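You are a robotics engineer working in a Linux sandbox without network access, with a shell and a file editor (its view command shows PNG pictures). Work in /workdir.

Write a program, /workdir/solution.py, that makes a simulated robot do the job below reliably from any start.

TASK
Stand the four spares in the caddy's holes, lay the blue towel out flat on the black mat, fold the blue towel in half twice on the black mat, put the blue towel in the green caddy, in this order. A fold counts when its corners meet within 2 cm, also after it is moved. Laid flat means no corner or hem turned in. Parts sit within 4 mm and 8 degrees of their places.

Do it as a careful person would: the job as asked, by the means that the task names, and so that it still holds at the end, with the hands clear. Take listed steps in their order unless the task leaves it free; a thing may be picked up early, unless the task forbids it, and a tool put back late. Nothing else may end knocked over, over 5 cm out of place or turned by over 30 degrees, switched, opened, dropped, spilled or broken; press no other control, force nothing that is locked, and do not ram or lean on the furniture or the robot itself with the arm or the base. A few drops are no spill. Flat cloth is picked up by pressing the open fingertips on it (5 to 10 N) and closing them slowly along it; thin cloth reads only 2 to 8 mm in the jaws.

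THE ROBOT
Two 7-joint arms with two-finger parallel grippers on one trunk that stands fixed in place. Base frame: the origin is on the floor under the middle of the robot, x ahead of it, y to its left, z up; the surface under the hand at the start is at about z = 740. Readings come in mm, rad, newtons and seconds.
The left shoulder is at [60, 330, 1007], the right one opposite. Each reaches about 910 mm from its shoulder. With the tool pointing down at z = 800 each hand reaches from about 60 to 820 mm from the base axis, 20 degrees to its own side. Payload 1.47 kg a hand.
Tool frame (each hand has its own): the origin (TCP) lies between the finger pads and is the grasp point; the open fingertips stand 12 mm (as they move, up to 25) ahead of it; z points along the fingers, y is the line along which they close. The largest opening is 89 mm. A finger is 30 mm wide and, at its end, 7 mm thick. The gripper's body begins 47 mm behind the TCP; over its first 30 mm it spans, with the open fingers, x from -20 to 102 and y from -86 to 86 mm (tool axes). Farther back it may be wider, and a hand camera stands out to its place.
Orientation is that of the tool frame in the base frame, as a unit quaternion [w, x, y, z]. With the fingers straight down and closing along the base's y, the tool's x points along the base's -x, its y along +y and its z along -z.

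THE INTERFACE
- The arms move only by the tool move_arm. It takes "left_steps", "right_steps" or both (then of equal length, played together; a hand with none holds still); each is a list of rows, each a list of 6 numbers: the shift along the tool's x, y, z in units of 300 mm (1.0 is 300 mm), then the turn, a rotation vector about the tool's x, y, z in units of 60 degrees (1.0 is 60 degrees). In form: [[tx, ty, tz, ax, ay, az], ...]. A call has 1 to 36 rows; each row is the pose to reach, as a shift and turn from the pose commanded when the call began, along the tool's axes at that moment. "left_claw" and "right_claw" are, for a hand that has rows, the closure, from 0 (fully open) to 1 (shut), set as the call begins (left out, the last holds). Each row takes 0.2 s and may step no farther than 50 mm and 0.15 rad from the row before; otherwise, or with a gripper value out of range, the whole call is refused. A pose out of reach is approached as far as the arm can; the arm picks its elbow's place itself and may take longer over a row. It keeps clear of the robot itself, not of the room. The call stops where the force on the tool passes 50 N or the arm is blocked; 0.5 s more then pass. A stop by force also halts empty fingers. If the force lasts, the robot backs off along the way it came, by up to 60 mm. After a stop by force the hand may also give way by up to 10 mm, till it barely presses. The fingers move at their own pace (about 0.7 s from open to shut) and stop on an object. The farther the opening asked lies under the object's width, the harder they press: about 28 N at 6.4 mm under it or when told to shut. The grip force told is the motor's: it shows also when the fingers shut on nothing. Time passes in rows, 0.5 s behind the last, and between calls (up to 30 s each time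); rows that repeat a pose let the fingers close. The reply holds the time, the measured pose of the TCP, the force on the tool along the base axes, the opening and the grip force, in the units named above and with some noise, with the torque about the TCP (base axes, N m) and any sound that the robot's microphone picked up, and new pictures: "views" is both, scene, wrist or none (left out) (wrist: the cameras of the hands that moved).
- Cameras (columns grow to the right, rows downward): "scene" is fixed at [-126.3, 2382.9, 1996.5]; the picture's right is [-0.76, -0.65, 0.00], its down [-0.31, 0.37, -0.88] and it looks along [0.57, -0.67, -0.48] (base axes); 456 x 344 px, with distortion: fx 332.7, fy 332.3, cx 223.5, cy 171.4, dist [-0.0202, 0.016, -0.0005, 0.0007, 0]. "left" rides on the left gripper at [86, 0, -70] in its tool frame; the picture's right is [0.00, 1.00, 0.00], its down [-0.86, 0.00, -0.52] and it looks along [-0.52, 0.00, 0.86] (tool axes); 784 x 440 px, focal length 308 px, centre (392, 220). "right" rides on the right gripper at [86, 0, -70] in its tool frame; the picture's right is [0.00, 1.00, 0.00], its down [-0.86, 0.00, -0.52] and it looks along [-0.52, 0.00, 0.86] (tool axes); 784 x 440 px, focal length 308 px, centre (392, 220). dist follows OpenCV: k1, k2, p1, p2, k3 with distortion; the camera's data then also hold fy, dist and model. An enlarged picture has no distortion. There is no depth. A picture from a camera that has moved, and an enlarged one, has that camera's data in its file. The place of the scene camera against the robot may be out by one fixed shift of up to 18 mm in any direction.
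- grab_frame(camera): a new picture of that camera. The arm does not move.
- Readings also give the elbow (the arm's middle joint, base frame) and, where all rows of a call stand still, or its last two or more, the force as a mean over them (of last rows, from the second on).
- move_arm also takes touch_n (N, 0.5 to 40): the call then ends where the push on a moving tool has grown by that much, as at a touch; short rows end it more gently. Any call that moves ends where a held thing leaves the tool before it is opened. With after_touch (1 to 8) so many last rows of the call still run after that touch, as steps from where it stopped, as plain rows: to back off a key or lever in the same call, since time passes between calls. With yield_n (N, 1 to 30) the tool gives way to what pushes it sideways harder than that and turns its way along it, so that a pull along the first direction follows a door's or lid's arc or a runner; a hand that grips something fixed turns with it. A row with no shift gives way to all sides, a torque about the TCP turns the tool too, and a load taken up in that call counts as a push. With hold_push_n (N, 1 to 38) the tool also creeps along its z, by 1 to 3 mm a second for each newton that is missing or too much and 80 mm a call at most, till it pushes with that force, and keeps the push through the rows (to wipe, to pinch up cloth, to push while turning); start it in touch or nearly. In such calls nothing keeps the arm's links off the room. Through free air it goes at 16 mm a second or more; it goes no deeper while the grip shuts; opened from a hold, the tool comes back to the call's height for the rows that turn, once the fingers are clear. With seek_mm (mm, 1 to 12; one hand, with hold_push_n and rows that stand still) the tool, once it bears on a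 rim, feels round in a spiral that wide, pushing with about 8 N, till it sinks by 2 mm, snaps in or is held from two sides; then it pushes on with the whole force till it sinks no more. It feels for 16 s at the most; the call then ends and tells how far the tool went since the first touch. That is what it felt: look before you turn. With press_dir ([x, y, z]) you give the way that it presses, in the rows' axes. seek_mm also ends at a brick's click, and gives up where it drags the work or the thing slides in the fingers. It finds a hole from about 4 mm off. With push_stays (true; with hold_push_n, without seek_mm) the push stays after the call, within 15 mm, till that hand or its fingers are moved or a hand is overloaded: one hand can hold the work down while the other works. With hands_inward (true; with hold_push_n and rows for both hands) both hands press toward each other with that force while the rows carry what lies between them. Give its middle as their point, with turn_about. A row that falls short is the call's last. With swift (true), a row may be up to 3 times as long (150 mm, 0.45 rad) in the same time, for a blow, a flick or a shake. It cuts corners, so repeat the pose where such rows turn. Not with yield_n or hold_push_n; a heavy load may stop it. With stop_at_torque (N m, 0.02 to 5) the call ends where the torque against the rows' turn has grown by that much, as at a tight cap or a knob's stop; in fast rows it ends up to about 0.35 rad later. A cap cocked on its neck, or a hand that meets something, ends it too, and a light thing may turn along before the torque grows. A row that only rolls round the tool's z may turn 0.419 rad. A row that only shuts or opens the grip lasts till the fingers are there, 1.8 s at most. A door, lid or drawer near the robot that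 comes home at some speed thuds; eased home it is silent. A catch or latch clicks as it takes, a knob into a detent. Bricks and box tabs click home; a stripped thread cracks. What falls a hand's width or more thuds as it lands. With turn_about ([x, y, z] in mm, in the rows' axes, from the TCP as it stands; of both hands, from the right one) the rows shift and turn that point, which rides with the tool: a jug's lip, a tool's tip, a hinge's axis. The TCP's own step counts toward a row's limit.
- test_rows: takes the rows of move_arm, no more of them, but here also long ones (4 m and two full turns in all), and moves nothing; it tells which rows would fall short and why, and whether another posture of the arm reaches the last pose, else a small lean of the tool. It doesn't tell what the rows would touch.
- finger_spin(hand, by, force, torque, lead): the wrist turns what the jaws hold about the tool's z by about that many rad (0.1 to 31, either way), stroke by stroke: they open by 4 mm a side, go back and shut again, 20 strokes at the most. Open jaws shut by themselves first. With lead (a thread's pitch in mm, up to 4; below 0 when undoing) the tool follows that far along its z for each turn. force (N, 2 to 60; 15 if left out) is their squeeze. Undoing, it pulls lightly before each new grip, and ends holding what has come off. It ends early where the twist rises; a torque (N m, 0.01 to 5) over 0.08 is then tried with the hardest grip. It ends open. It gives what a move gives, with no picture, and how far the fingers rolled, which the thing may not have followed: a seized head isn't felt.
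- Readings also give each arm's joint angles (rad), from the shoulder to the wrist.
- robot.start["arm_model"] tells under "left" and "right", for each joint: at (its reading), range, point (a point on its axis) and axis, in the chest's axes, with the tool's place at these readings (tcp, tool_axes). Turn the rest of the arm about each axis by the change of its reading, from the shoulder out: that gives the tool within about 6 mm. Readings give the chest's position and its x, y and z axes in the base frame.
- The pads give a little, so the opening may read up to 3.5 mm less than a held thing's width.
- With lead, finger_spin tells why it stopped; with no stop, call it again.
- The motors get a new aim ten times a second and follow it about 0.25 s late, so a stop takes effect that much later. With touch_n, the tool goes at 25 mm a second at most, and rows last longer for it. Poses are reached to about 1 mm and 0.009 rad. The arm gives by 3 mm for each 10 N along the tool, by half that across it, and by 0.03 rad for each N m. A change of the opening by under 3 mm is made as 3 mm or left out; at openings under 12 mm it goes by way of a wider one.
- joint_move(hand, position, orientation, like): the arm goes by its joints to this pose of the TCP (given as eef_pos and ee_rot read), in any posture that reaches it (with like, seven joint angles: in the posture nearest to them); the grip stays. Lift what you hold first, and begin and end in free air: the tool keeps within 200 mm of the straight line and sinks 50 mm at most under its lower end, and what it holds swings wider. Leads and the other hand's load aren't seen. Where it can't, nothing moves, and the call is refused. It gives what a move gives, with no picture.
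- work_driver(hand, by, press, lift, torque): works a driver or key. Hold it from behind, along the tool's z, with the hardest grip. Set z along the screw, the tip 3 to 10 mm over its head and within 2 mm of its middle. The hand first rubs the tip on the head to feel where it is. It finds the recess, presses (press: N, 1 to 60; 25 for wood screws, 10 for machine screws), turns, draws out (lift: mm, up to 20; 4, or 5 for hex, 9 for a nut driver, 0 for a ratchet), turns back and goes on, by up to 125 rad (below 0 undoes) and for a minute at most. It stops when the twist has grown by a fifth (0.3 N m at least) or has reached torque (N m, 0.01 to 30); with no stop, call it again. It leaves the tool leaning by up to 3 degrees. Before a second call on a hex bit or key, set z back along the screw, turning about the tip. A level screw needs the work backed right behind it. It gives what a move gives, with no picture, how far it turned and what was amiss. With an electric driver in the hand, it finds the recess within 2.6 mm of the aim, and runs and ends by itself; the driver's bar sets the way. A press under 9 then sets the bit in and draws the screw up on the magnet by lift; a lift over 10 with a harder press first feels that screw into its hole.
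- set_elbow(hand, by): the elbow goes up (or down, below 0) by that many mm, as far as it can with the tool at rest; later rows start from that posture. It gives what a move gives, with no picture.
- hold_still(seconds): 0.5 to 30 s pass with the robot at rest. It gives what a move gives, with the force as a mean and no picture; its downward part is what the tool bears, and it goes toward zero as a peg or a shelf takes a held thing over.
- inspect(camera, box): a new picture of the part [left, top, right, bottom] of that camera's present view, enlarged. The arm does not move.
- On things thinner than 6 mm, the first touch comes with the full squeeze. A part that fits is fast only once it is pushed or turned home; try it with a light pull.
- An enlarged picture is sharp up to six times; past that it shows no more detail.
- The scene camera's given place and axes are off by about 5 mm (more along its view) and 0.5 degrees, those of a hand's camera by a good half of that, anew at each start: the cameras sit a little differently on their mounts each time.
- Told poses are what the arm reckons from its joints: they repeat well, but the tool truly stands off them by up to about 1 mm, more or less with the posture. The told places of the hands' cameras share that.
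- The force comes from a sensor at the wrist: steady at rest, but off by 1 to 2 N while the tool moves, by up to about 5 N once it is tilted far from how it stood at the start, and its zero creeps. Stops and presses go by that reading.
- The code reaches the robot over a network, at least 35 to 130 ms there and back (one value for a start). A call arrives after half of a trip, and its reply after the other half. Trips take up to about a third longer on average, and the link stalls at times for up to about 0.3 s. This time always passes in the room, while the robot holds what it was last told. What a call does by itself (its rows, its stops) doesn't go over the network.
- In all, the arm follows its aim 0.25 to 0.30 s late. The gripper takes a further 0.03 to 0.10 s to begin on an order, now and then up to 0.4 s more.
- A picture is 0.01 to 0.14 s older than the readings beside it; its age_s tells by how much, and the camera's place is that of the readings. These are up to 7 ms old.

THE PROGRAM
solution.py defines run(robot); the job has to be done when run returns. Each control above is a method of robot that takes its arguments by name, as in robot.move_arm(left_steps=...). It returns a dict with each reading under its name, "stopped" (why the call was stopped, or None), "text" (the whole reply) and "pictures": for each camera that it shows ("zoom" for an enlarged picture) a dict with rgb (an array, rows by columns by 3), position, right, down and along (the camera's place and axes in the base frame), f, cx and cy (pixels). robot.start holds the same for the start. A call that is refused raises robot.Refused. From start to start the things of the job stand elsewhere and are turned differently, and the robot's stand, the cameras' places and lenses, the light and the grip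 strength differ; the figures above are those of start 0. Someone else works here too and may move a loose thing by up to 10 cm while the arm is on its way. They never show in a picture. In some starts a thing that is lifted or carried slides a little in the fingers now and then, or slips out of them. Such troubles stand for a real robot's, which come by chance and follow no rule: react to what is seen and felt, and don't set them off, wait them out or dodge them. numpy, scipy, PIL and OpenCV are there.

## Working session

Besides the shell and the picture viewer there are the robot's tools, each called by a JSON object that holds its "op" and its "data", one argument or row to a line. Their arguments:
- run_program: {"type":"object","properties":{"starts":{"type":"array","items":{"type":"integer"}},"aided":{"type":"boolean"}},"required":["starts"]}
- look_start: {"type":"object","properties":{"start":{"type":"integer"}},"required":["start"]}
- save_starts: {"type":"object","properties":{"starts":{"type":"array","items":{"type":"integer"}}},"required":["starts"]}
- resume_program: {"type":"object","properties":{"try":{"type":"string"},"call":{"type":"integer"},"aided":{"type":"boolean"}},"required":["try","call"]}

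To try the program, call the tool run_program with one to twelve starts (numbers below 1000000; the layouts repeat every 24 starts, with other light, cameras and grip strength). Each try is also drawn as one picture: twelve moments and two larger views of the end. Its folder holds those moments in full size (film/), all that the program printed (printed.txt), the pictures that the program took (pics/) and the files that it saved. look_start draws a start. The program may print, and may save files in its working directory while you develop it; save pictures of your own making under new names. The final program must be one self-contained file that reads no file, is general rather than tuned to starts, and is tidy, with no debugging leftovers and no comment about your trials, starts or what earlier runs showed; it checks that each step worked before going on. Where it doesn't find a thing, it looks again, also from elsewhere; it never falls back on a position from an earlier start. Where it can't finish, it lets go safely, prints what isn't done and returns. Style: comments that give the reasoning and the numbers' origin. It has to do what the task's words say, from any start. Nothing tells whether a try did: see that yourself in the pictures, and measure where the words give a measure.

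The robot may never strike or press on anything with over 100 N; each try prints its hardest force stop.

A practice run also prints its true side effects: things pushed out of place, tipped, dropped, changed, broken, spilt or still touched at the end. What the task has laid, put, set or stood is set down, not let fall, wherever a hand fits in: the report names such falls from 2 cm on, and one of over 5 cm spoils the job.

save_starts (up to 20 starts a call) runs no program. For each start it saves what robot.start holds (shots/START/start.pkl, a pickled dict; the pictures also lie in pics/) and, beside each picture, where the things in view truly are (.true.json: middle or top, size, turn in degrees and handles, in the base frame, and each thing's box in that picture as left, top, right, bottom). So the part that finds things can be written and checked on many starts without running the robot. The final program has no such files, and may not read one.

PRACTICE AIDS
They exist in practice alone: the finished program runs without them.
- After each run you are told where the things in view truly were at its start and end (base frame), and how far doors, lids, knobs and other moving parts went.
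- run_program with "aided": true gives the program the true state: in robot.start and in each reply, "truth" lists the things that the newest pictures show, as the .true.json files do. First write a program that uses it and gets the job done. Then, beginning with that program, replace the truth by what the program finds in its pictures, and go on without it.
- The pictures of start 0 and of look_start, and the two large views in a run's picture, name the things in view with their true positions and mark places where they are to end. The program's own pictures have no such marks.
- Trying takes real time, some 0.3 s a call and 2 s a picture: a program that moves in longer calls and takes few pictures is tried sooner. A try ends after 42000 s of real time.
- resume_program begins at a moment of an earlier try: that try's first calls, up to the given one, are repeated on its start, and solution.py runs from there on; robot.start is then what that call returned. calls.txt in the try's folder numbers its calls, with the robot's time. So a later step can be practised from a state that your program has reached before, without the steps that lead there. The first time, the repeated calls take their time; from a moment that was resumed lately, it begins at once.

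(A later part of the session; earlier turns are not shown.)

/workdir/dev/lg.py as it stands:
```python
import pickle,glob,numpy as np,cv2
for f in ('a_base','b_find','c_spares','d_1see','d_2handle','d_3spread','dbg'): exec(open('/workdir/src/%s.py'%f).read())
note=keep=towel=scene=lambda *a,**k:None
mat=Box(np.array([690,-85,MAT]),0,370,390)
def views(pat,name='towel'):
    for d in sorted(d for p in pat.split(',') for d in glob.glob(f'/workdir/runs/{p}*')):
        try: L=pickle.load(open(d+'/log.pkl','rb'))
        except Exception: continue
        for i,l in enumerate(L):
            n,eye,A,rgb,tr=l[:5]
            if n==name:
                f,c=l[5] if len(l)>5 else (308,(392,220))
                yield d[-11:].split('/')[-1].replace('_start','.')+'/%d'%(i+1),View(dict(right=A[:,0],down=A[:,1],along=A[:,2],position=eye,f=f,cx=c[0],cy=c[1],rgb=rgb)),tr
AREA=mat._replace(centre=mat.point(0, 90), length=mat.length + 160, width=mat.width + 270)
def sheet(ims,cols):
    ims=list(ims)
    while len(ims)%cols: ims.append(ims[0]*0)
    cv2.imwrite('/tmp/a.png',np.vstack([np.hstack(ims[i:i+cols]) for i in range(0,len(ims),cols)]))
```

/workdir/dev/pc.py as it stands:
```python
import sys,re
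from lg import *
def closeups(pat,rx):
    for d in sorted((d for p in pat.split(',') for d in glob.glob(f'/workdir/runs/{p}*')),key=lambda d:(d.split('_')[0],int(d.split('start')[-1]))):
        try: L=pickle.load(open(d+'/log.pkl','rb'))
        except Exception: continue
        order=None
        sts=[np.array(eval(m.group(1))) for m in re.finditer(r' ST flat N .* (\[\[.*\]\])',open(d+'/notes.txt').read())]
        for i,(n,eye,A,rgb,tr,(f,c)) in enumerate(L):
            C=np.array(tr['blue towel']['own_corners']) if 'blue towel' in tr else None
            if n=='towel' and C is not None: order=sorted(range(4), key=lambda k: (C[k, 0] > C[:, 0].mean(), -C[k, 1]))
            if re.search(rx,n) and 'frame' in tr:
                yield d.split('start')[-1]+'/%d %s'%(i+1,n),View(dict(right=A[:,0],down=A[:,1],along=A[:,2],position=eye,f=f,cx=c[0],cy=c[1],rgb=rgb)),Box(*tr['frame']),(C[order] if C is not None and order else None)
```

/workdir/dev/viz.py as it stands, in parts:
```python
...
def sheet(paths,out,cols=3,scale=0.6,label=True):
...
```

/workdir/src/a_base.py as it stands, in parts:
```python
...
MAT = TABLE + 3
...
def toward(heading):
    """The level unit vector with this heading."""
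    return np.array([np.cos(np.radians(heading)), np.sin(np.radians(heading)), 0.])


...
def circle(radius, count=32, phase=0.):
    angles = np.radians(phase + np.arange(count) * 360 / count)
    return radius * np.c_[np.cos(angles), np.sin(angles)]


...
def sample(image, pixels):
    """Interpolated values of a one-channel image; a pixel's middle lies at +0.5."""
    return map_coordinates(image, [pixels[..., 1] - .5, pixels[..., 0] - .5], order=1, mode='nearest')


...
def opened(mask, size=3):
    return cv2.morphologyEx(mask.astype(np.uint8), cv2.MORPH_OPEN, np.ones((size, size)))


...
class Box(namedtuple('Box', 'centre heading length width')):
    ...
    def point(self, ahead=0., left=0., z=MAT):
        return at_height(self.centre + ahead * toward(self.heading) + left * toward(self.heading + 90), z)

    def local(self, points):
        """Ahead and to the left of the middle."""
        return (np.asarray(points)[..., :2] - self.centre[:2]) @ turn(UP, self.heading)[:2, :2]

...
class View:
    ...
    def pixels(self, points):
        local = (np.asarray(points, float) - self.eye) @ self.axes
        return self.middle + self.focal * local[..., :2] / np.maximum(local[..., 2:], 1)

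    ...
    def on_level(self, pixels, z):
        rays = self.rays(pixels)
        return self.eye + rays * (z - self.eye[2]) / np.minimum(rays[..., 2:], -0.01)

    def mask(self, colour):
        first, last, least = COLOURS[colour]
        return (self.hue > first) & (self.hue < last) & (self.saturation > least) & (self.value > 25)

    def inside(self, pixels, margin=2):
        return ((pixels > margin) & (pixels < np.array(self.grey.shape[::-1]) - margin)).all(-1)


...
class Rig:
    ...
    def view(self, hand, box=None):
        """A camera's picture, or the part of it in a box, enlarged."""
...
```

View /tmp/a.png

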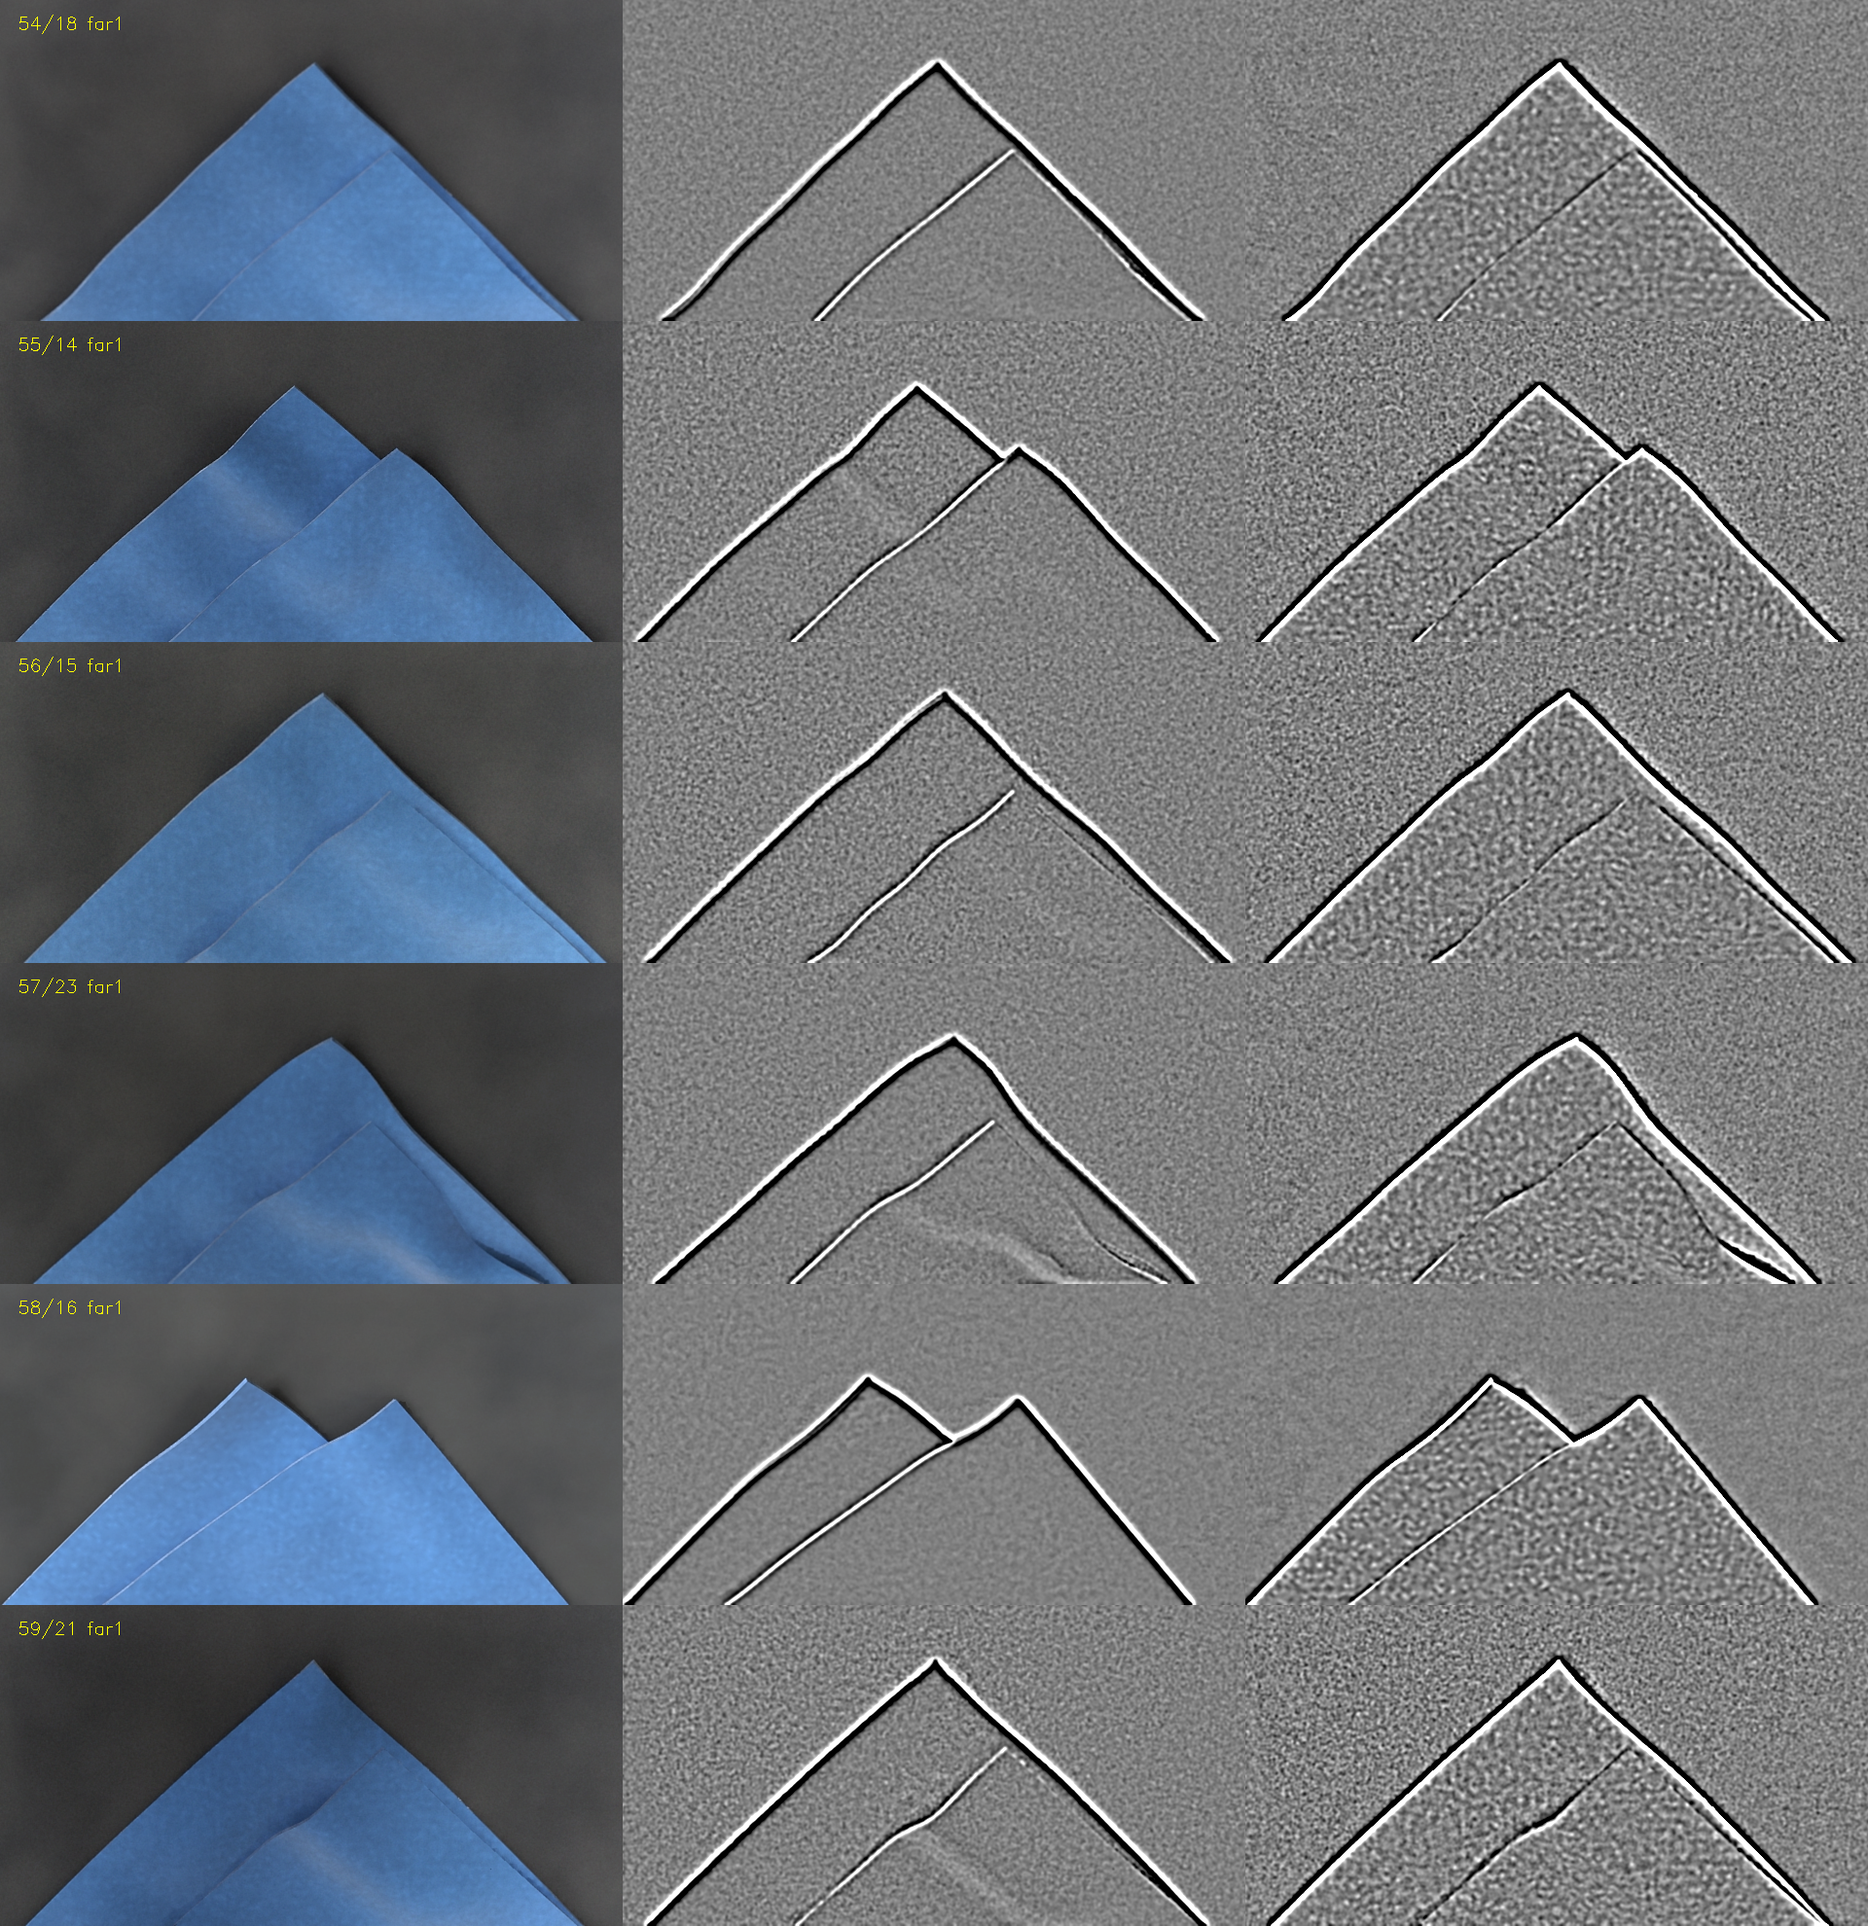

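```bash
cd /workdir/dev; cat > p2.py <<'E'
from pc import *
ims=[]
for n,v,fr,C in list(closeups(sys.argv[1],sys.argv[2]))[int(sys.argv[3]):int(sys.argv[4])]:
    L=np.log(v.rgb+10)
    row=[np.ascontiguousarray(v.rgb[...,::-1].clip(0,255).astype(np.uint8))]
    for im,g in ((L[...,0]-L[...,2],2500),):
        r=cv2.GaussianBlur(im,(0,0),1.2)-cv2.GaussianBlur(im,(0,0),3)
        row.append(cv2.cvtColor((100+g*r).clip(0,255).astype(np.uint8),cv2.COLOR_GRAY2BGR))
    for k,q in enumerate(C):
        p=tuple(map(int,np.clip(v.pixels(q),-99,9999))); cv2.circle(row[0],p,3,(0,0,255),1); cv2.putText(row[0],('T2','B2','T1','B1')[k]+' %d'%(q[2]-MAT),(p[0]+4,p[1]-3),0,0.5,(0,255,255))
    cv2.putText(row[0],n,(90,140),0,0.7,(0,255,255))
    ims+=[cv2.resize(r[90:,72:712],None,fx=.75,fy=.75,interpolation=cv2.INTER_AREA) for r in row]
sheet(ims,4)
E
python3 p2.py 098 pile0 0 12; cp /tmp/a.png /tmp/b.png; python3 p2.py 098 caddy0 0 12
```

```text
(no output)
```

View /tmp/b.png

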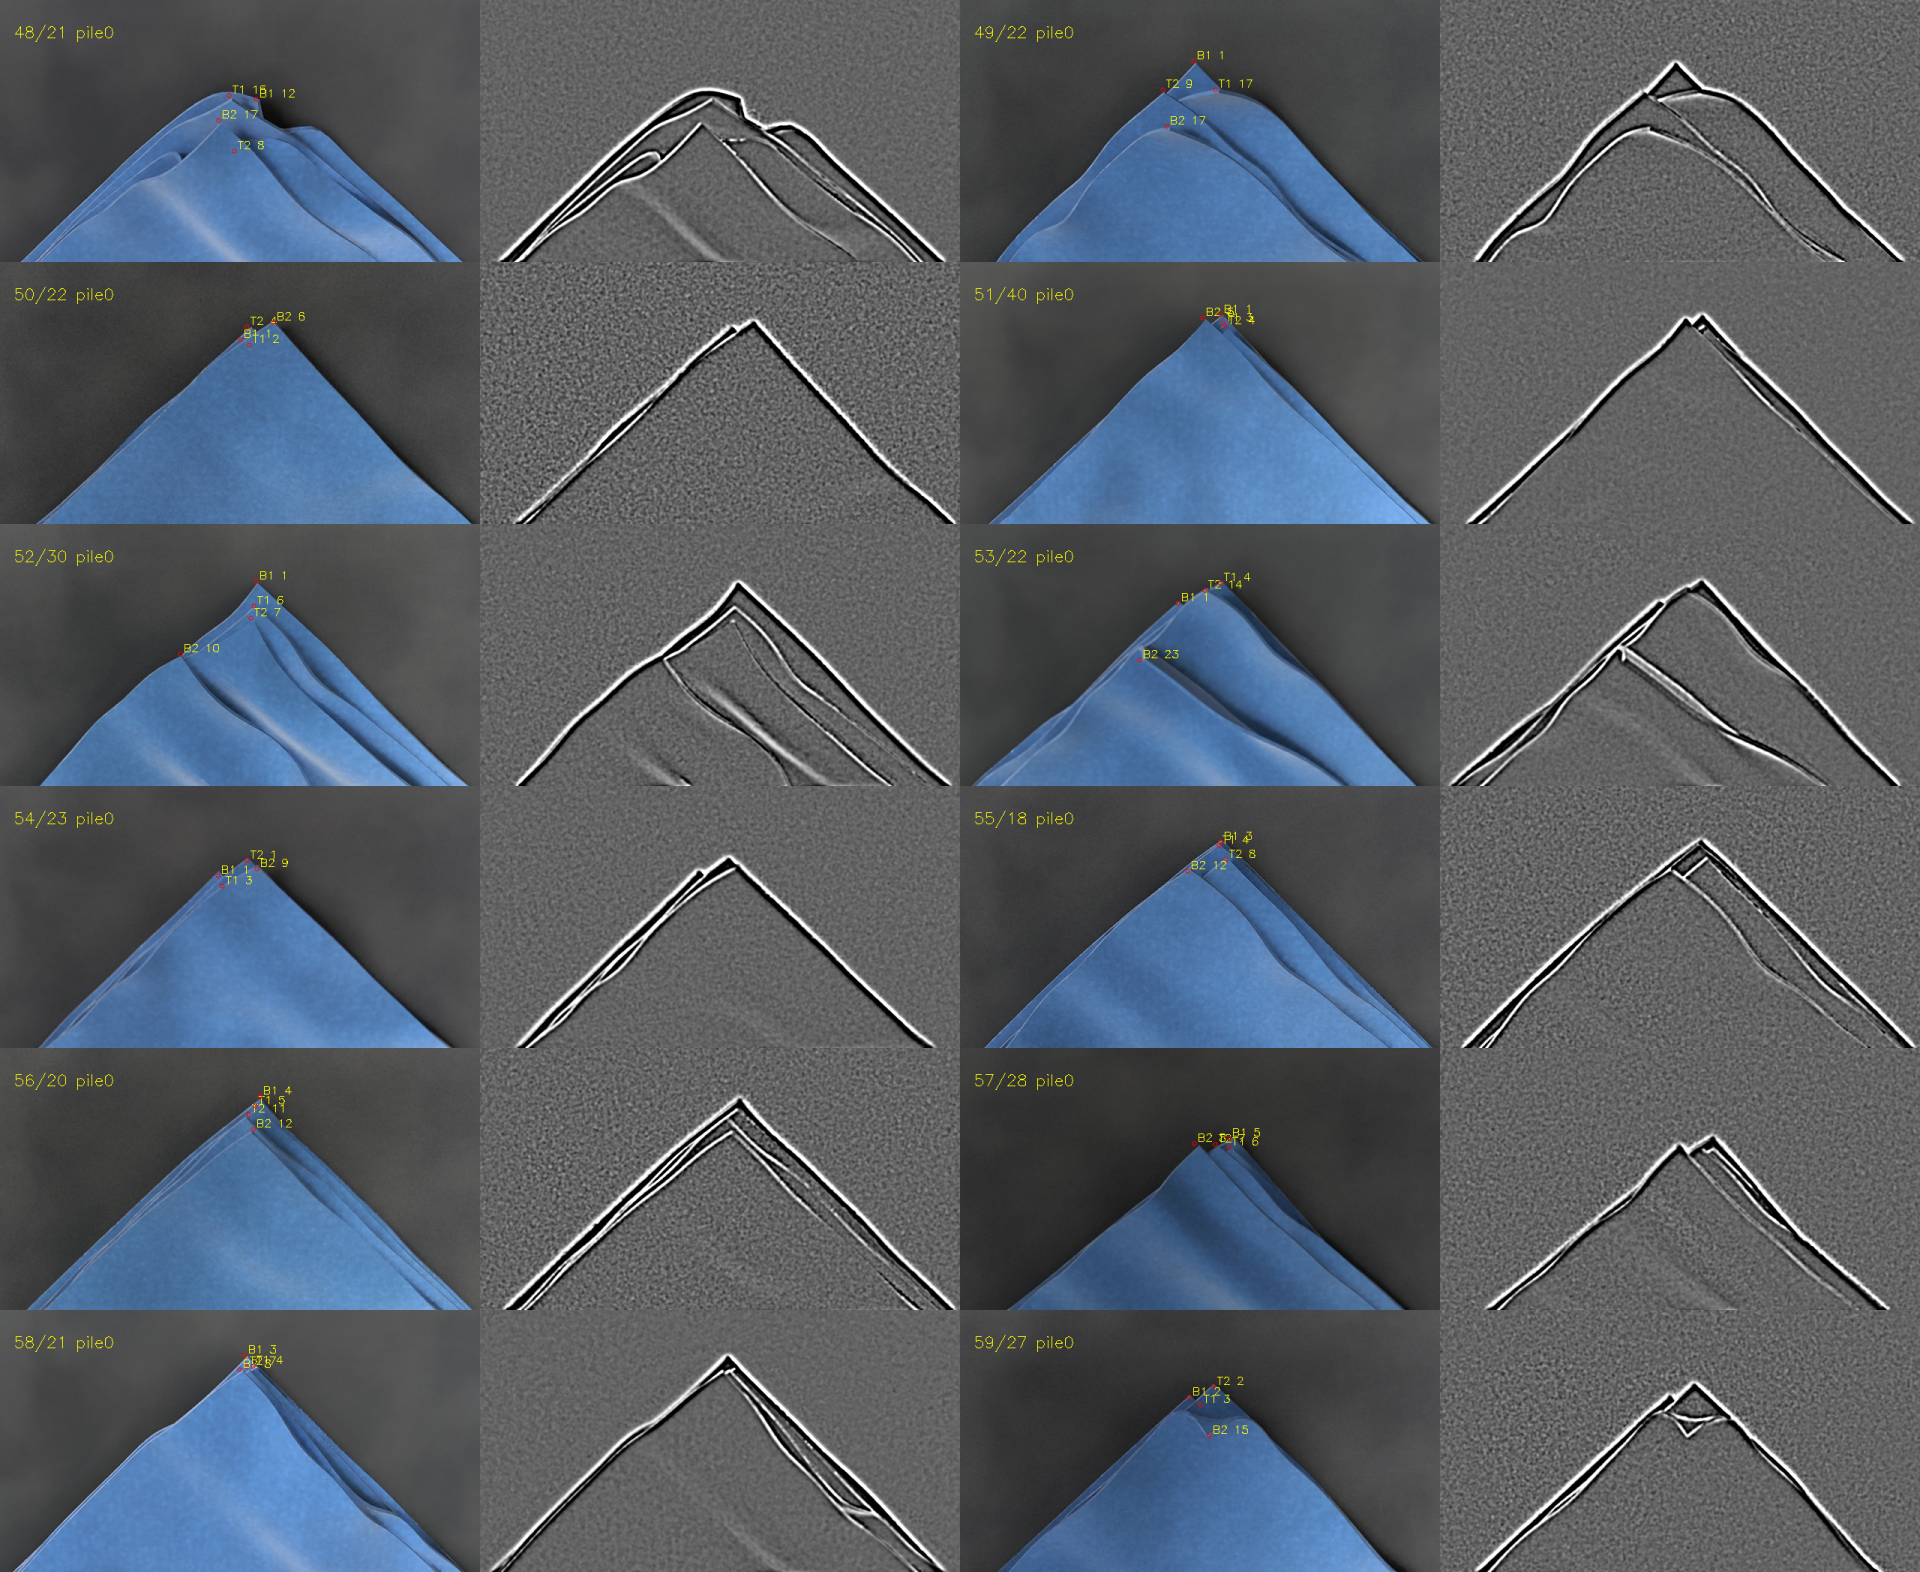

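View /tmp/a.png

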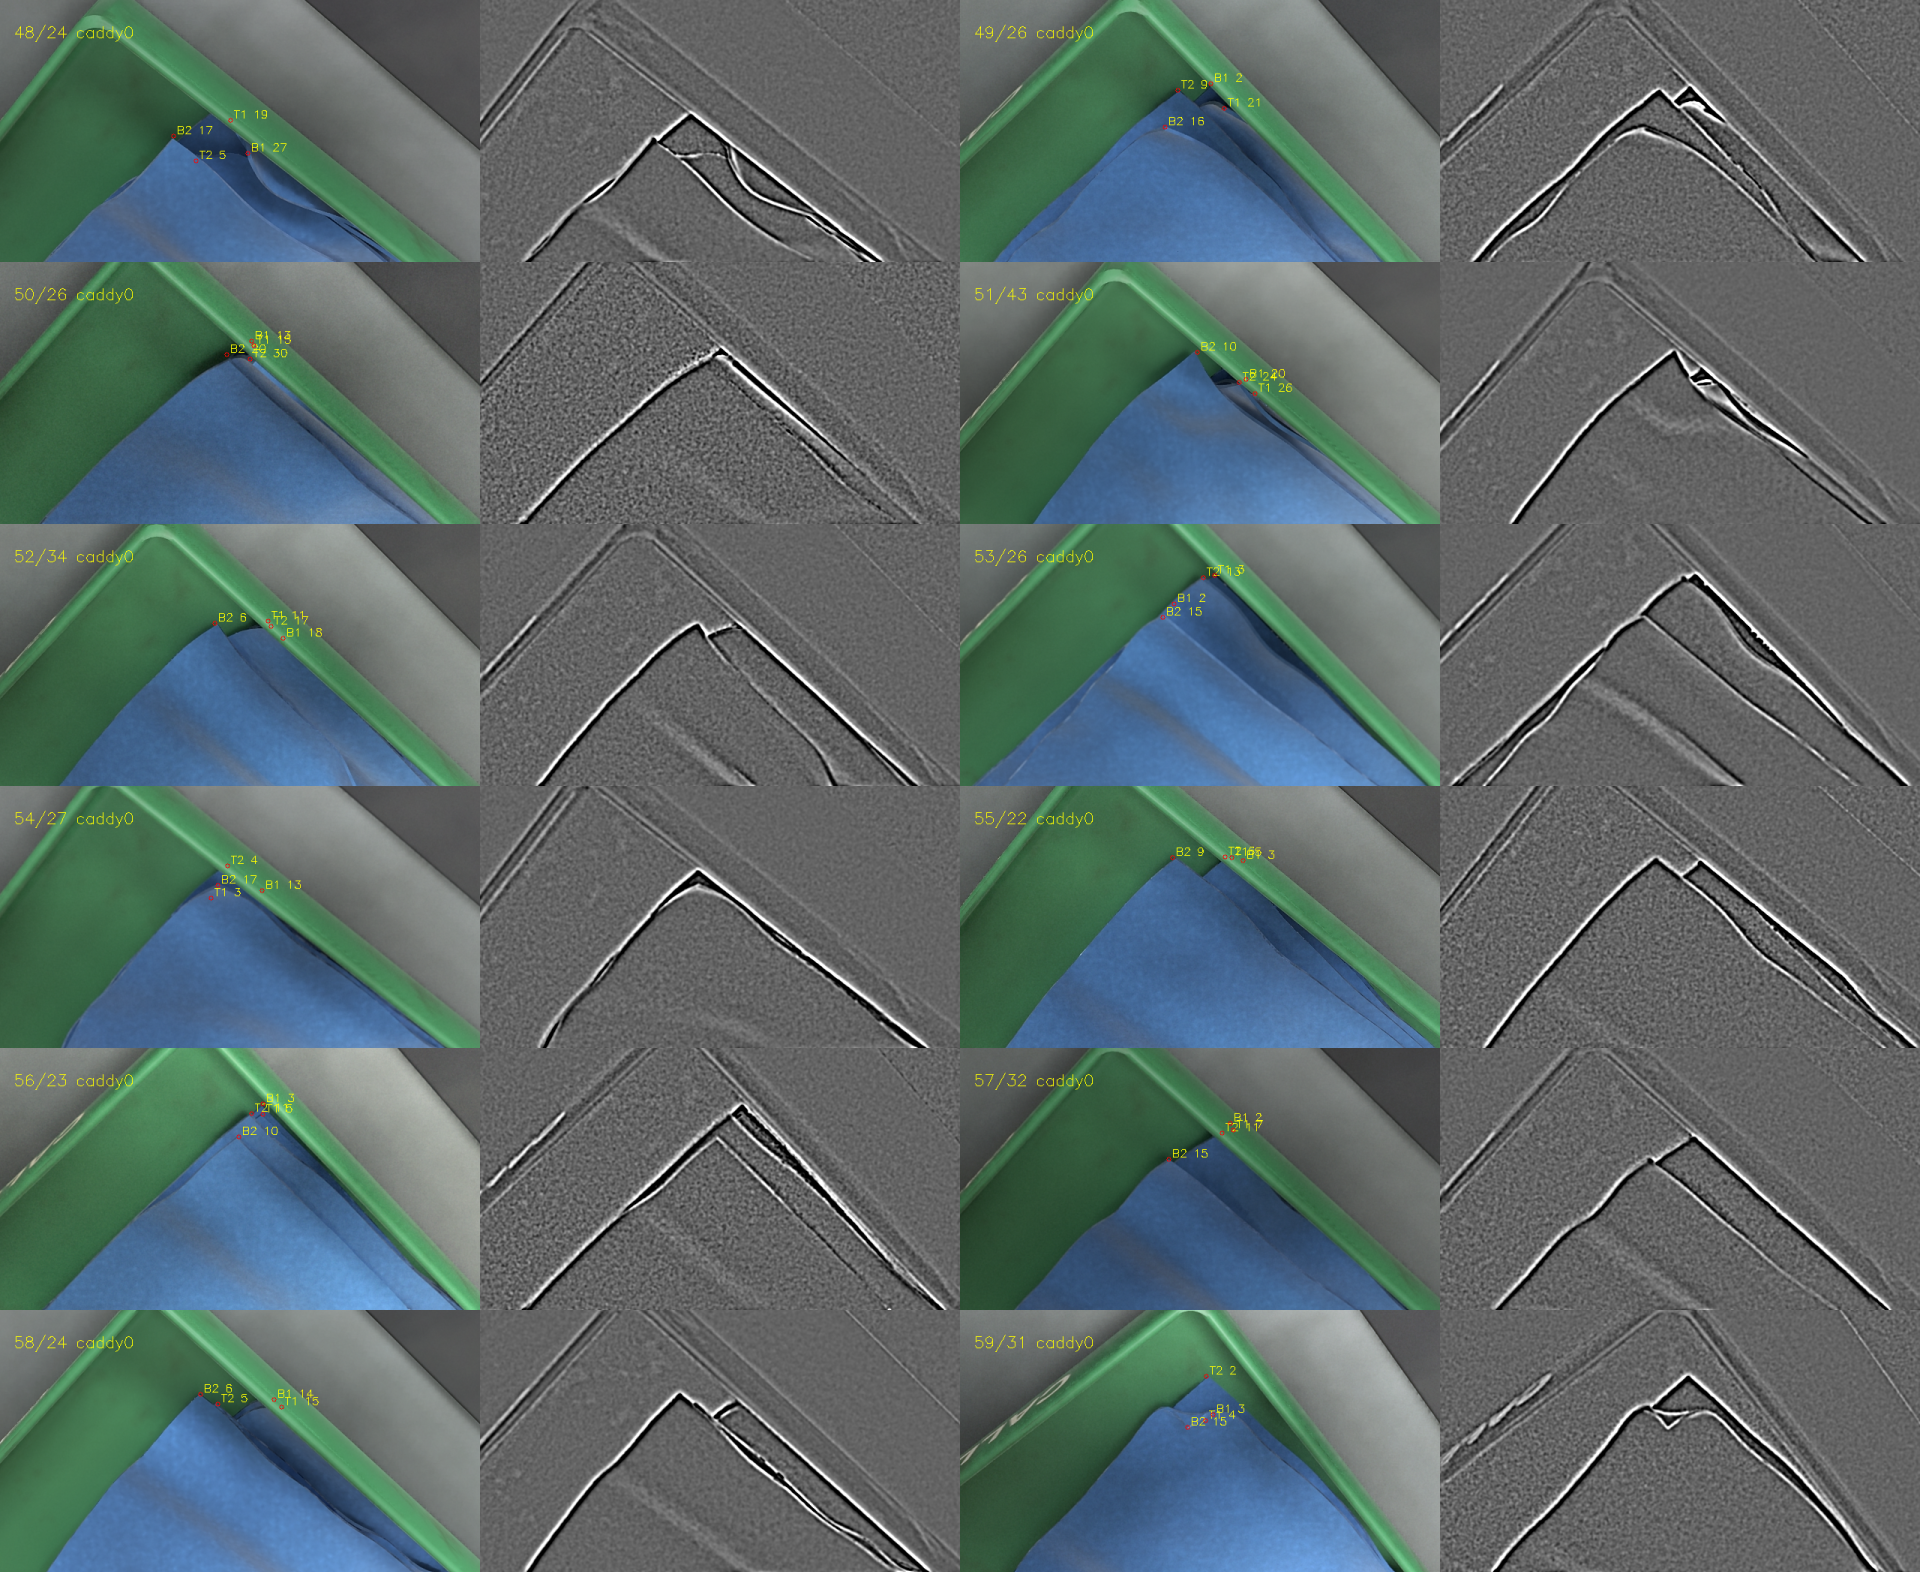

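```bash
cd /workdir/dev; cat > lay.py <<'E'
P=dict(lo=3,hi=6,floor=0.002,cross=1.0,dark=1,bend=0.02,c=58,dfloor=0.002,steps=3,edge=0.8)
def thin_lines(image, within, floor):
    x, y = np.meshgrid(*[np.arange(-14, 15)] * 2)
    answers = []
    for way in circle(1, 24)[:12]:
        along, across = (x * way[0] + y * way[1]) / 6, (y * way[0] - x * way[1]) / 1.5
        kernel = (1 - across ** 2) * np.exp(-(along ** 2 + across ** 2) / 2)
        answers.append(cv2.filter2D(image, -1, (kernel - kernel.mean()) / kernel.clip(0).sum()))
    grain = 1.5 * np.median(np.abs(answers[0][within]))
    DBG['grain']=DBG.get('grain',[])[-1:]+[grain]
    return np.max(answers, 0) / np.hypot(grain, floor)

def layers(view, frame, level):
    cloth = opened(view.mask('towel'))
    within = cv2.erode(cloth, np.ones((9, 9))) > 0
    light = np.log(view.rgb + 10)
    lines = np.maximum(thin_lines(light[..., 0] - light[..., 2], within, P['floor']), P['dark']*thin_lines(-light[..., 1:].mean(2), within,P['dfloor']))
    lines = ((lines - P['lo']) / (P['hi']-P['lo'])).clip(0, 1) * within
    rays = np.array([toward(frame.heading + angle) for angle in np.arange(-5, 95, 0.5)])
    points = frame.point(-P['c'], -P['c'], level) + rays[:, None] * np.arange(10, 110, 0.5)[:, None]
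    pixels = view.pixels(points)
    on = np.logical_and.accumulate((sample(cloth, pixels) > 0.5) | ~view.inside(pixels), 1)
    line = sample(cv2.dilate(np.float32(lines), np.ones((3, 3))), pixels) * view.inside(pixels)
    rim = on.sum(1) - 1
    rows = np.arange(len(rays))
    passed = np.maximum.accumulate(np.pad(line, ((0, 0), (4, 0)))[:, :-4], 1)
    line[rows, rim] = P['edge']
    cost = 1 - line + P['cross'] * passed + 2 * ~on
    steps = np.arange(-P['steps'], P['steps']+1)
    total, back = cost[0], []
    for row in cost[1:]:
        options = np.array([np.roll(total, step) + P['bend'] * abs(step) for step in steps])
        back.append(steps[options.argmin(0)])
        total = options.min(0) + row
    path = [total.argmin()]
    for step in back[::-1]:
        path.append(path[-1] - step[path[-1]])
    DBG['lines']=lines
    return points[rows, rim], points[rows, np.array(path[::-1])%points.shape[1]]
E
cat > p3.py <<'E'
from pc import *
exec(open('lay.py').read())
for a in sys.argv[5:]: k,v=a.split('='); P[k]=eval(v)
ims=[]
for n,v,fr,C in list(closeups(sys.argv[1],sys.argv[2]))[int(sys.argv[3]):int(sys.argv[4])]:
    k=2 if 'far' in n else 1; lev=MAT+(6 if k==2 else 10)
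    rim,top=layers(v,fr,lev)
    c=top[(top@toward(fr.heading+45)).argmax()]
    t=v.on_level(v.pixels(C[k]),lev); e=fr.local(c)-fr.local(t)
    print(n,e,fr.local(c)-fr.local(C[k]),np.array(DBG['grain'])*1000)
    o=np.ascontiguousarray((v.rgb[...,::-1]*0.7+DBG['lines'][...,None]*120).clip(0,255).astype(np.uint8))
    for p in v.pixels(top)[::2]: cv2.circle(o,tuple(map(int,p)),1,(0,255,0),-1)
    cv2.circle(o,tuple(map(int,v.pixels(c))),6,(0,255,255),1); cv2.circle(o,tuple(map(int,v.pixels(t))),3,(0,0,255),-1)
    cv2.putText(o,n,(90,140),0,0.7,(0,255,255))
    if np.linalg.norm(e)>P.get('show',0): ims+=[cv2.resize(o[90:,72:712],None,fx=.75,fy=.75,interpolation=cv2.INTER_AREA)]
sheet(ims[:28],4)
E
python3 p3.py 098 'far[123]|pile' 0 99 show=3.5
```

```text
48/16 far1 [ 0.7 -1. ] [ 0.9 -0.6] [3.  7.8]
48/17 far2 [-0.4 -0.5] [-4.6 -2.4] [3.4 9.2]
48/18 far3 [ 0.4 -1.7] [-3.9 -4.3] [3.2 8.9]
48/21 pile0 [-30.8   2.1] [-33.    0.2] [4.  9.1]
49/16 far1 [ 5.7 -7.3] [  2.5 -12.1] [4.3 8.5]
49/17 far2 [ 6.7 -6.2] [  2.6 -11. ] [4.5 9.1]
49/18 far3 [-4.4  2.6] [-8.3 -0.2] [4. 9.]
49/19 far3 [ 7.1 -6.6] [ 3.5 -9.6] [4.3 9. ]
49/22 pile0 [-1.1 -1.6] [-3.4 -3.4] [ 4.7 10.3]
49/23 pile1 [-0.6 -2.9] [-2.7 -4.9] [4.4 9.5]
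50/17 far1 [ 0.2 -1.6] [ 0.4 -1.3] [5.8 8.4]
50/18 far2 [-1.3 -1. ] [-0.7 -0.2] [6.2 8.6]
50/19 far3 [-0.7 -1.1] [-0.1 -0.4] [5.8 8.7]
50/22 pile0 [-0.3 -0. ] [0.4 1. ] [5.6 9.2]
50/23 pile1 [-0.5 -0.5] [0.3 0.4] [6.5 9.6]
51/35 far1 [-0.  -2.5] [ 0.  -2.5] [2.5 8. ]
51/36 far2 [-1.2 -1.5] [-2.1 -2.5] [2.6 7.6]
51/37 far3 [ 0.9 -2.5] [ 0.7 -2.7] [2.5 7.4]
51/40 pile0 [-0.8 -0.9] [0.2 0.2] [2.2 6.7]
52/26 far1 [-0.7 -1.1] [-0.1  0. ] [3.6 8.1]
52/27 far2 [-0.6 -1.4] [-1.6 -2.1] [3.8 8.5]
52/30 pile0 [-1.7 -2.1] [-1.7 -2.1] [4.3 9.1]
52/31 pile1 [-5.6  0.5] [-5.6  0.5] [3.3 7. ]
53/17 far1 [0.9 0.4] [0.9 0.4] [2.9 6.8]
53/18 far2 [ 1.3 -3.4] [ 0.7 -4. ] [3.3 7.6]
53/19 far3 [ 0.6 -2.3] [-0.  -2.7] [2.7 7.4]
53/22 pile0 [-1.5  2.1] [-6.4 -1. ] [3.3 8.2]
53/23 pile1 [-2.6  2.1] [-3.8  0.6] [2.8 7.4]
54/18 far1 [0.1 0.2] [0.6 0.9] [3.1 7.2]
54/19 far2 [-1.   0.3] [-0.8  0.6] [3.5 8. ]
54/20 far3 [ 0.3 -0.8] [ 0.8 -0.3] [2.9 7.8]
54/23 pile0 [0.8 0.8] [1. 1.] [3.4 7.4]
54/24 pile1 [-0.5 -1. ] [-0.5 -1.1] [3.3 7.2]
55/14 far1 [ 0.7 -0.7] [ 0.3 -1.4] [4.8 8.7]
55/15 far2 [ 1.5 -2.9] [-0.9 -4.8] [4.9 8.4]
55/18 pile0 [ 1.  -1.7] [ 0.5 -2.2] [4.7 9.1]
55/19 pile1 [-0.8 -0.5] [-0.8 -0.5] [4.5 8.4]
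56/15 far1 [ 0.3 -2.2] [ 0.3 -2.2] [5.1 7.8]
56/16 far2 [-0.1 -1.2] [-0.6 -1.7] [5.  8.1]
56/17 far3 [-2.  -1.3] [-2.6 -2. ] [5.2 8. ]
56/20 pile0 [-2.4  0.1] [-2.8 -0.4] [5.5 8.9]
57/23 far1 [ 0.2 -1.8] [ 0.5 -1.5] [4.1 8.1]
57/24 far2 [ 0.1 -0.9] [ 0.1 -0.9] [4.6 8.2]
57/25 far3 [-0.1 -0.5] [-0.1 -0.6] [3.6 8.6]
57/28 pile0 [-0.1 -1.9] [ 0.5 -1.3] [4.4 8.6]
57/29 pile1 [-0.3  0.1] [-0.5 -0.1] [4.1 8.3]
58/16 far1 [ 0.2 -1.2] [1.  0.1] [2.3 7.8]
58/17 far2 [ 0.  -3.6] [ 0.4 -3.4] [2.6 7.9]
58/18 far3 [-1.4 -2.6] [-1.6 -2.8] [2.3 7.7]
58/21 pile0 [-1.9 -0.5] [-1.5 -0.1] [2.4 7.1]
59/21 far1 [-0. -0.] [0.4 0.7] [4.6 8.5]
59/22 far2 [-1.3  1.3] [-1.3  1.3] [5.2 9.3]
59/23 far3 [ 0.5 -0.3] [ 0.5 -0.3] [4.4 9.1]
59/24 far3 [1.1 0.6] [1.3 0.8] [4.1 8.8]
59/27 pile0 [-3. 14.] [-4.4 12.5] [4.3 8.8]
59/28 pile1 [-0.4 12. ] [-1.7 10.7] [4.1 8.5]
```

View /tmp/a.png

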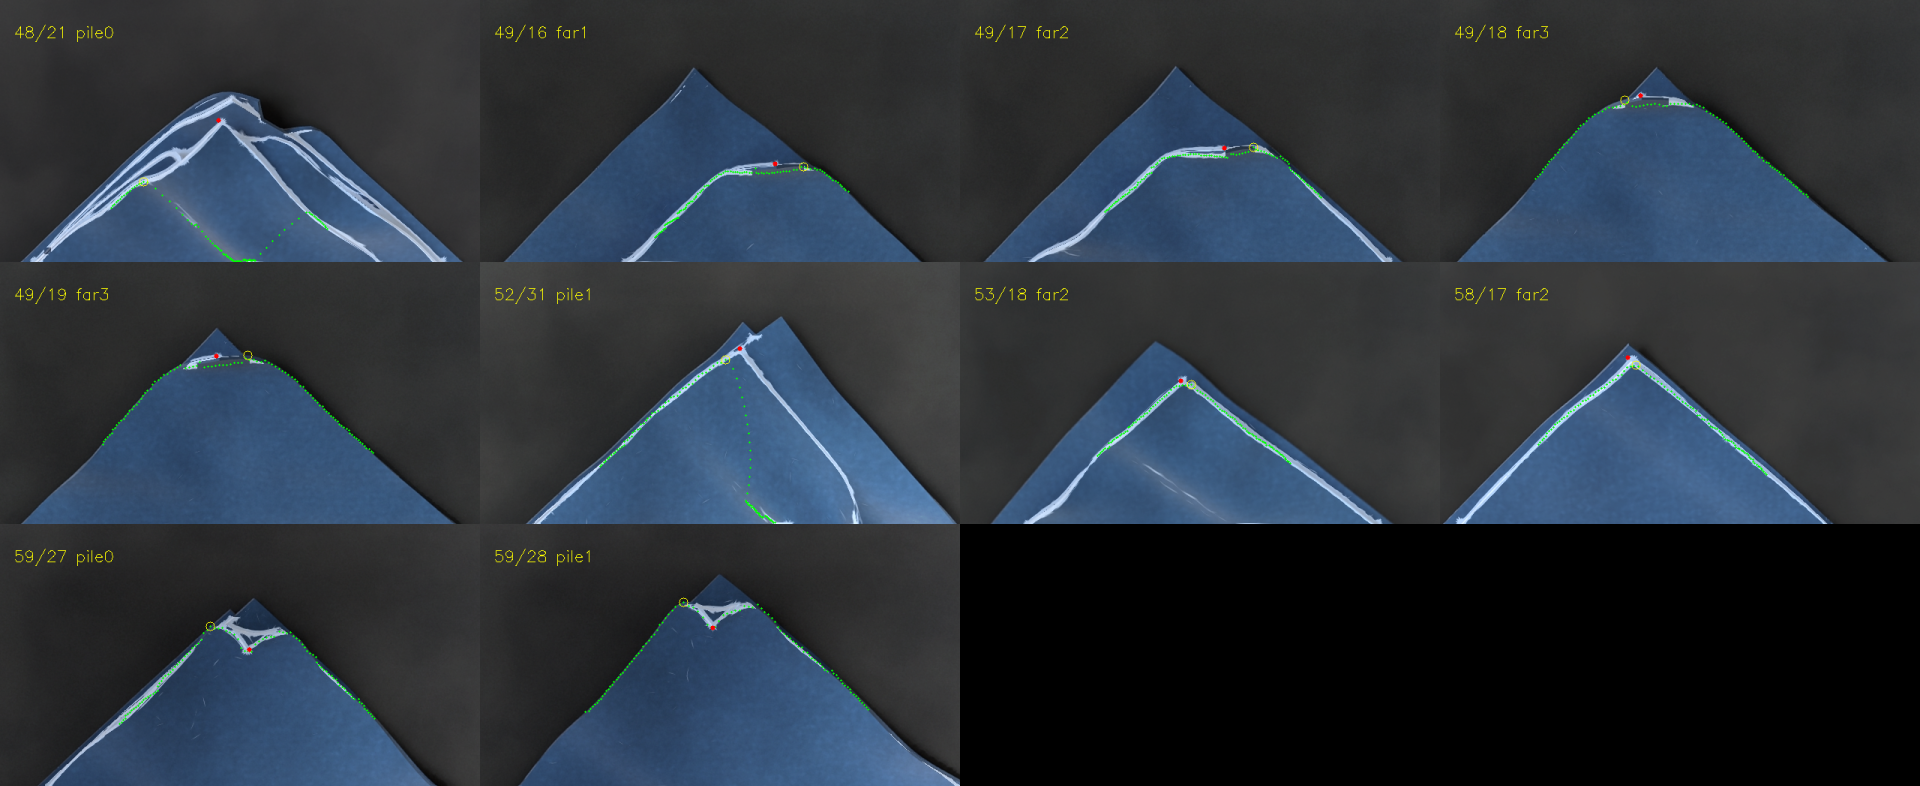

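```bash
cd /workdir/runs/098_start51; cat printed.txt; grep -n -i "force\|stop" calls.txt | grep -v "touch" | head; tail -42 calls.txt | cut -c1-170; tail -25 notes.txt | cut -c1-220
```

```text
Trying again: a move was stopped (stopped in row 4 (right hand): the held thing left the tool; the commanded pose is now the measured one).
Trying again: a move was stopped (stopped in row 3 (right hand): the held thing left the tool; the commanded pose is now the measured one).
Trying again: a move was stopped (stopped in row 3 (right hand): the held thing left the tool; the commanded pose is now the measured one).
Trying again: the grease pot is not between the fingers.
Trying again: a move was stopped (stopped in row 3 (right hand): the held thing left the tool; the commanded pose is now the measured one).
The job is done.
1199 [24, 25, 57, 42, 25, 31, 29, 36, 71, 61, 65, 101, 92, 104] ['fold1 27/27', 'fold1 6/3', 'fold2 8/8', 'in 22/18', 'in 24/18', 'caddy 22/14']
1199 real 2989.1
604 1124.0 s move_arm
605 1125.4 s move_arm
606 1126.3 s move_arm
607 1130.7 s move_arm
608 1134.9 s move_arm
609 1137.0 s move_arm
610 1138.1 s joint_move
611 1140.9 s move_arm
612 1142.3 s move_arm
613 1143.6 s move_arm
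614 1145.3 s joint_move
615 1146.6 s move_arm
616 1146.7 s grab_frame
617 1148.8 s move_arm
618 1151.4 s move_arm
619 1152.8 s move_arm
620 1154.4 s move_arm
621 1156.4 s move_arm
622 1157.6 s move_arm
623 1159.4 s move_arm
624 1162.0 s move_arm
625 1163.2 s move_arm
626 1165.0 s move_arm
627 1167.5 s move_arm
628 1168.9 s move_arm
629 1171.0 s move_arm
630 1172.7 s move_arm
631 1173.9 s move_arm
632 1176.2 s joint_move
633 1177.8 s move_arm
634 1177.9 s grab_frame
635 1181.0 s joint_move
636 1182.7 s move_arm
637 1182.8 s inspect
638 1187.5 s move_arm
639 1190.0 s move_arm
640 1191.0 s move_arm
641 1192.6 s move_arm
642 1193.9 s move_arm
643 1197.3 s joint_move
644 1198.7 s move_arm
645 1198.8 s inspect
1120 #601 level 28 r0.8 -4.5 [594.4 -77.5 769.2]
1123 #603 level 18 r0.9 -4.1 [598.8 -77.2 770.1]
1126 #606 pinch [9.1]
1126 #606 TOWEL pinched [[704, 8, 746], [704, 8, 747], [702, 15, 746], [705, 10, 744]] 774
1131 #607 ST turned N [19, -2, 2] F [0, -2, 2] [[572, 2, 746], [553, 4, 744], [580, 3, 746], [580, 5, 744]]
1135 #608 ST before N [15, 12, 2] F [2, -1, 2] [[554, -157, 746], [539, -169, 744], [559, -151, 746], [557, -150, 744]]
1137 #609 ST on rim N [16, 12, 2] F [2, -2, 2] [[562, -217, 746], [546, -229, 744], [567, -211, 746], [565, -209, 744]]
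1137 #609 swing 30 -357.9 [ 637.2 -324.7  810.2] [ 647.6 -425.8  782.2]
1141 #611 ST laid N [12, 4, 12] F [2, 0, 5] [[572, -318, 769], [560, -322, 757], [576, -317, 770], [574, -317, 765]]
1147 #616 TOWEL  [[576, -317, 770], [572, -318, 769], [559, -323, 756], [574, -317, 764]] 772
1147 #616 box Box(centre=array([ 645.9, -377.5,  743. ]), heading=87.07970428466797, length=126.81643676757812, width=189.0327911376953)
1147 #616 GAP in 22.8 18.0 [[5, 1, 5], [1, 0, 4], [-11, -4, -8], [3, 1, 0]]
1153 #619 GAP patted 22.8 18.0 [[5, 1, 5], [1, 0, 4], [-11, -4, -8], [3, 1, 0]]
1158 #622 GAP patted 22.2 18.0 [[5, 1, 4], [1, 0, 3], [-11, -4, -8], [3, 1, 0]]
1163 #625 GAP patted 22.8 18.0 [[5, 1, 5], [1, 0, 4], [-11, -4, -9], [3, 1, 0]]
1169 #628 GAP patted 22.8 18.0 [[6, 1, 5], [1, 0, 4], [-10, -4, -8], [3, 1, 0]]
1174 #631 GAP patted 24.1 18.0 [[6, 1, 6], [1, 0, 4], [-10, -4, -10], [3, 1, 0]]
1178 #634 TOWEL  [[577, -317, 769], [572, -318, 767], [560, -323, 753], [574, -317, 763]] 769
1178 #634 box Box(centre=array([ 646.6, -378.2,  743. ]), heading=87.41880798339844, length=126.07197570800781, width=188.681884765625)
1178 #634 GAP in 24.1 18.0 [[6, 1, 6], [1, 0, 4], [-10, -4, -10], [3, 1, 0]]
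1183 #637 ST caddy0 N [12, 5, 14] F [3, 0, 6] [[572, -318, 767], [560, -323, 753], [577, -317, 769], [574, -317, 763]]
1191 #640 ST pressed [16.2  6.4] N [15, 4, 16] F [3, 0, 7] [[572, -317, 765], [557, -321, 749], [576, -317, 766], [573, -317, 759]]
1194 #642 ST slid N [12, -1, 16] F [8, 0, 8] [[580, -318, 770], [568, -317, 754], [582, -317, 771], [574, -317, 763]]
1199 #645 ST caddy1 N [12, -1, 16] F [8, 0, 8] [[580, -318, 770], [568, -317, 754], [582, -317, 771], [574, -317, 763]]
1199 #645 GAP caddy 22.0 14.0 [[6, 0, 6], [4, 0, 5], [-8, 0, -10], [-2, 0, -1]]
```

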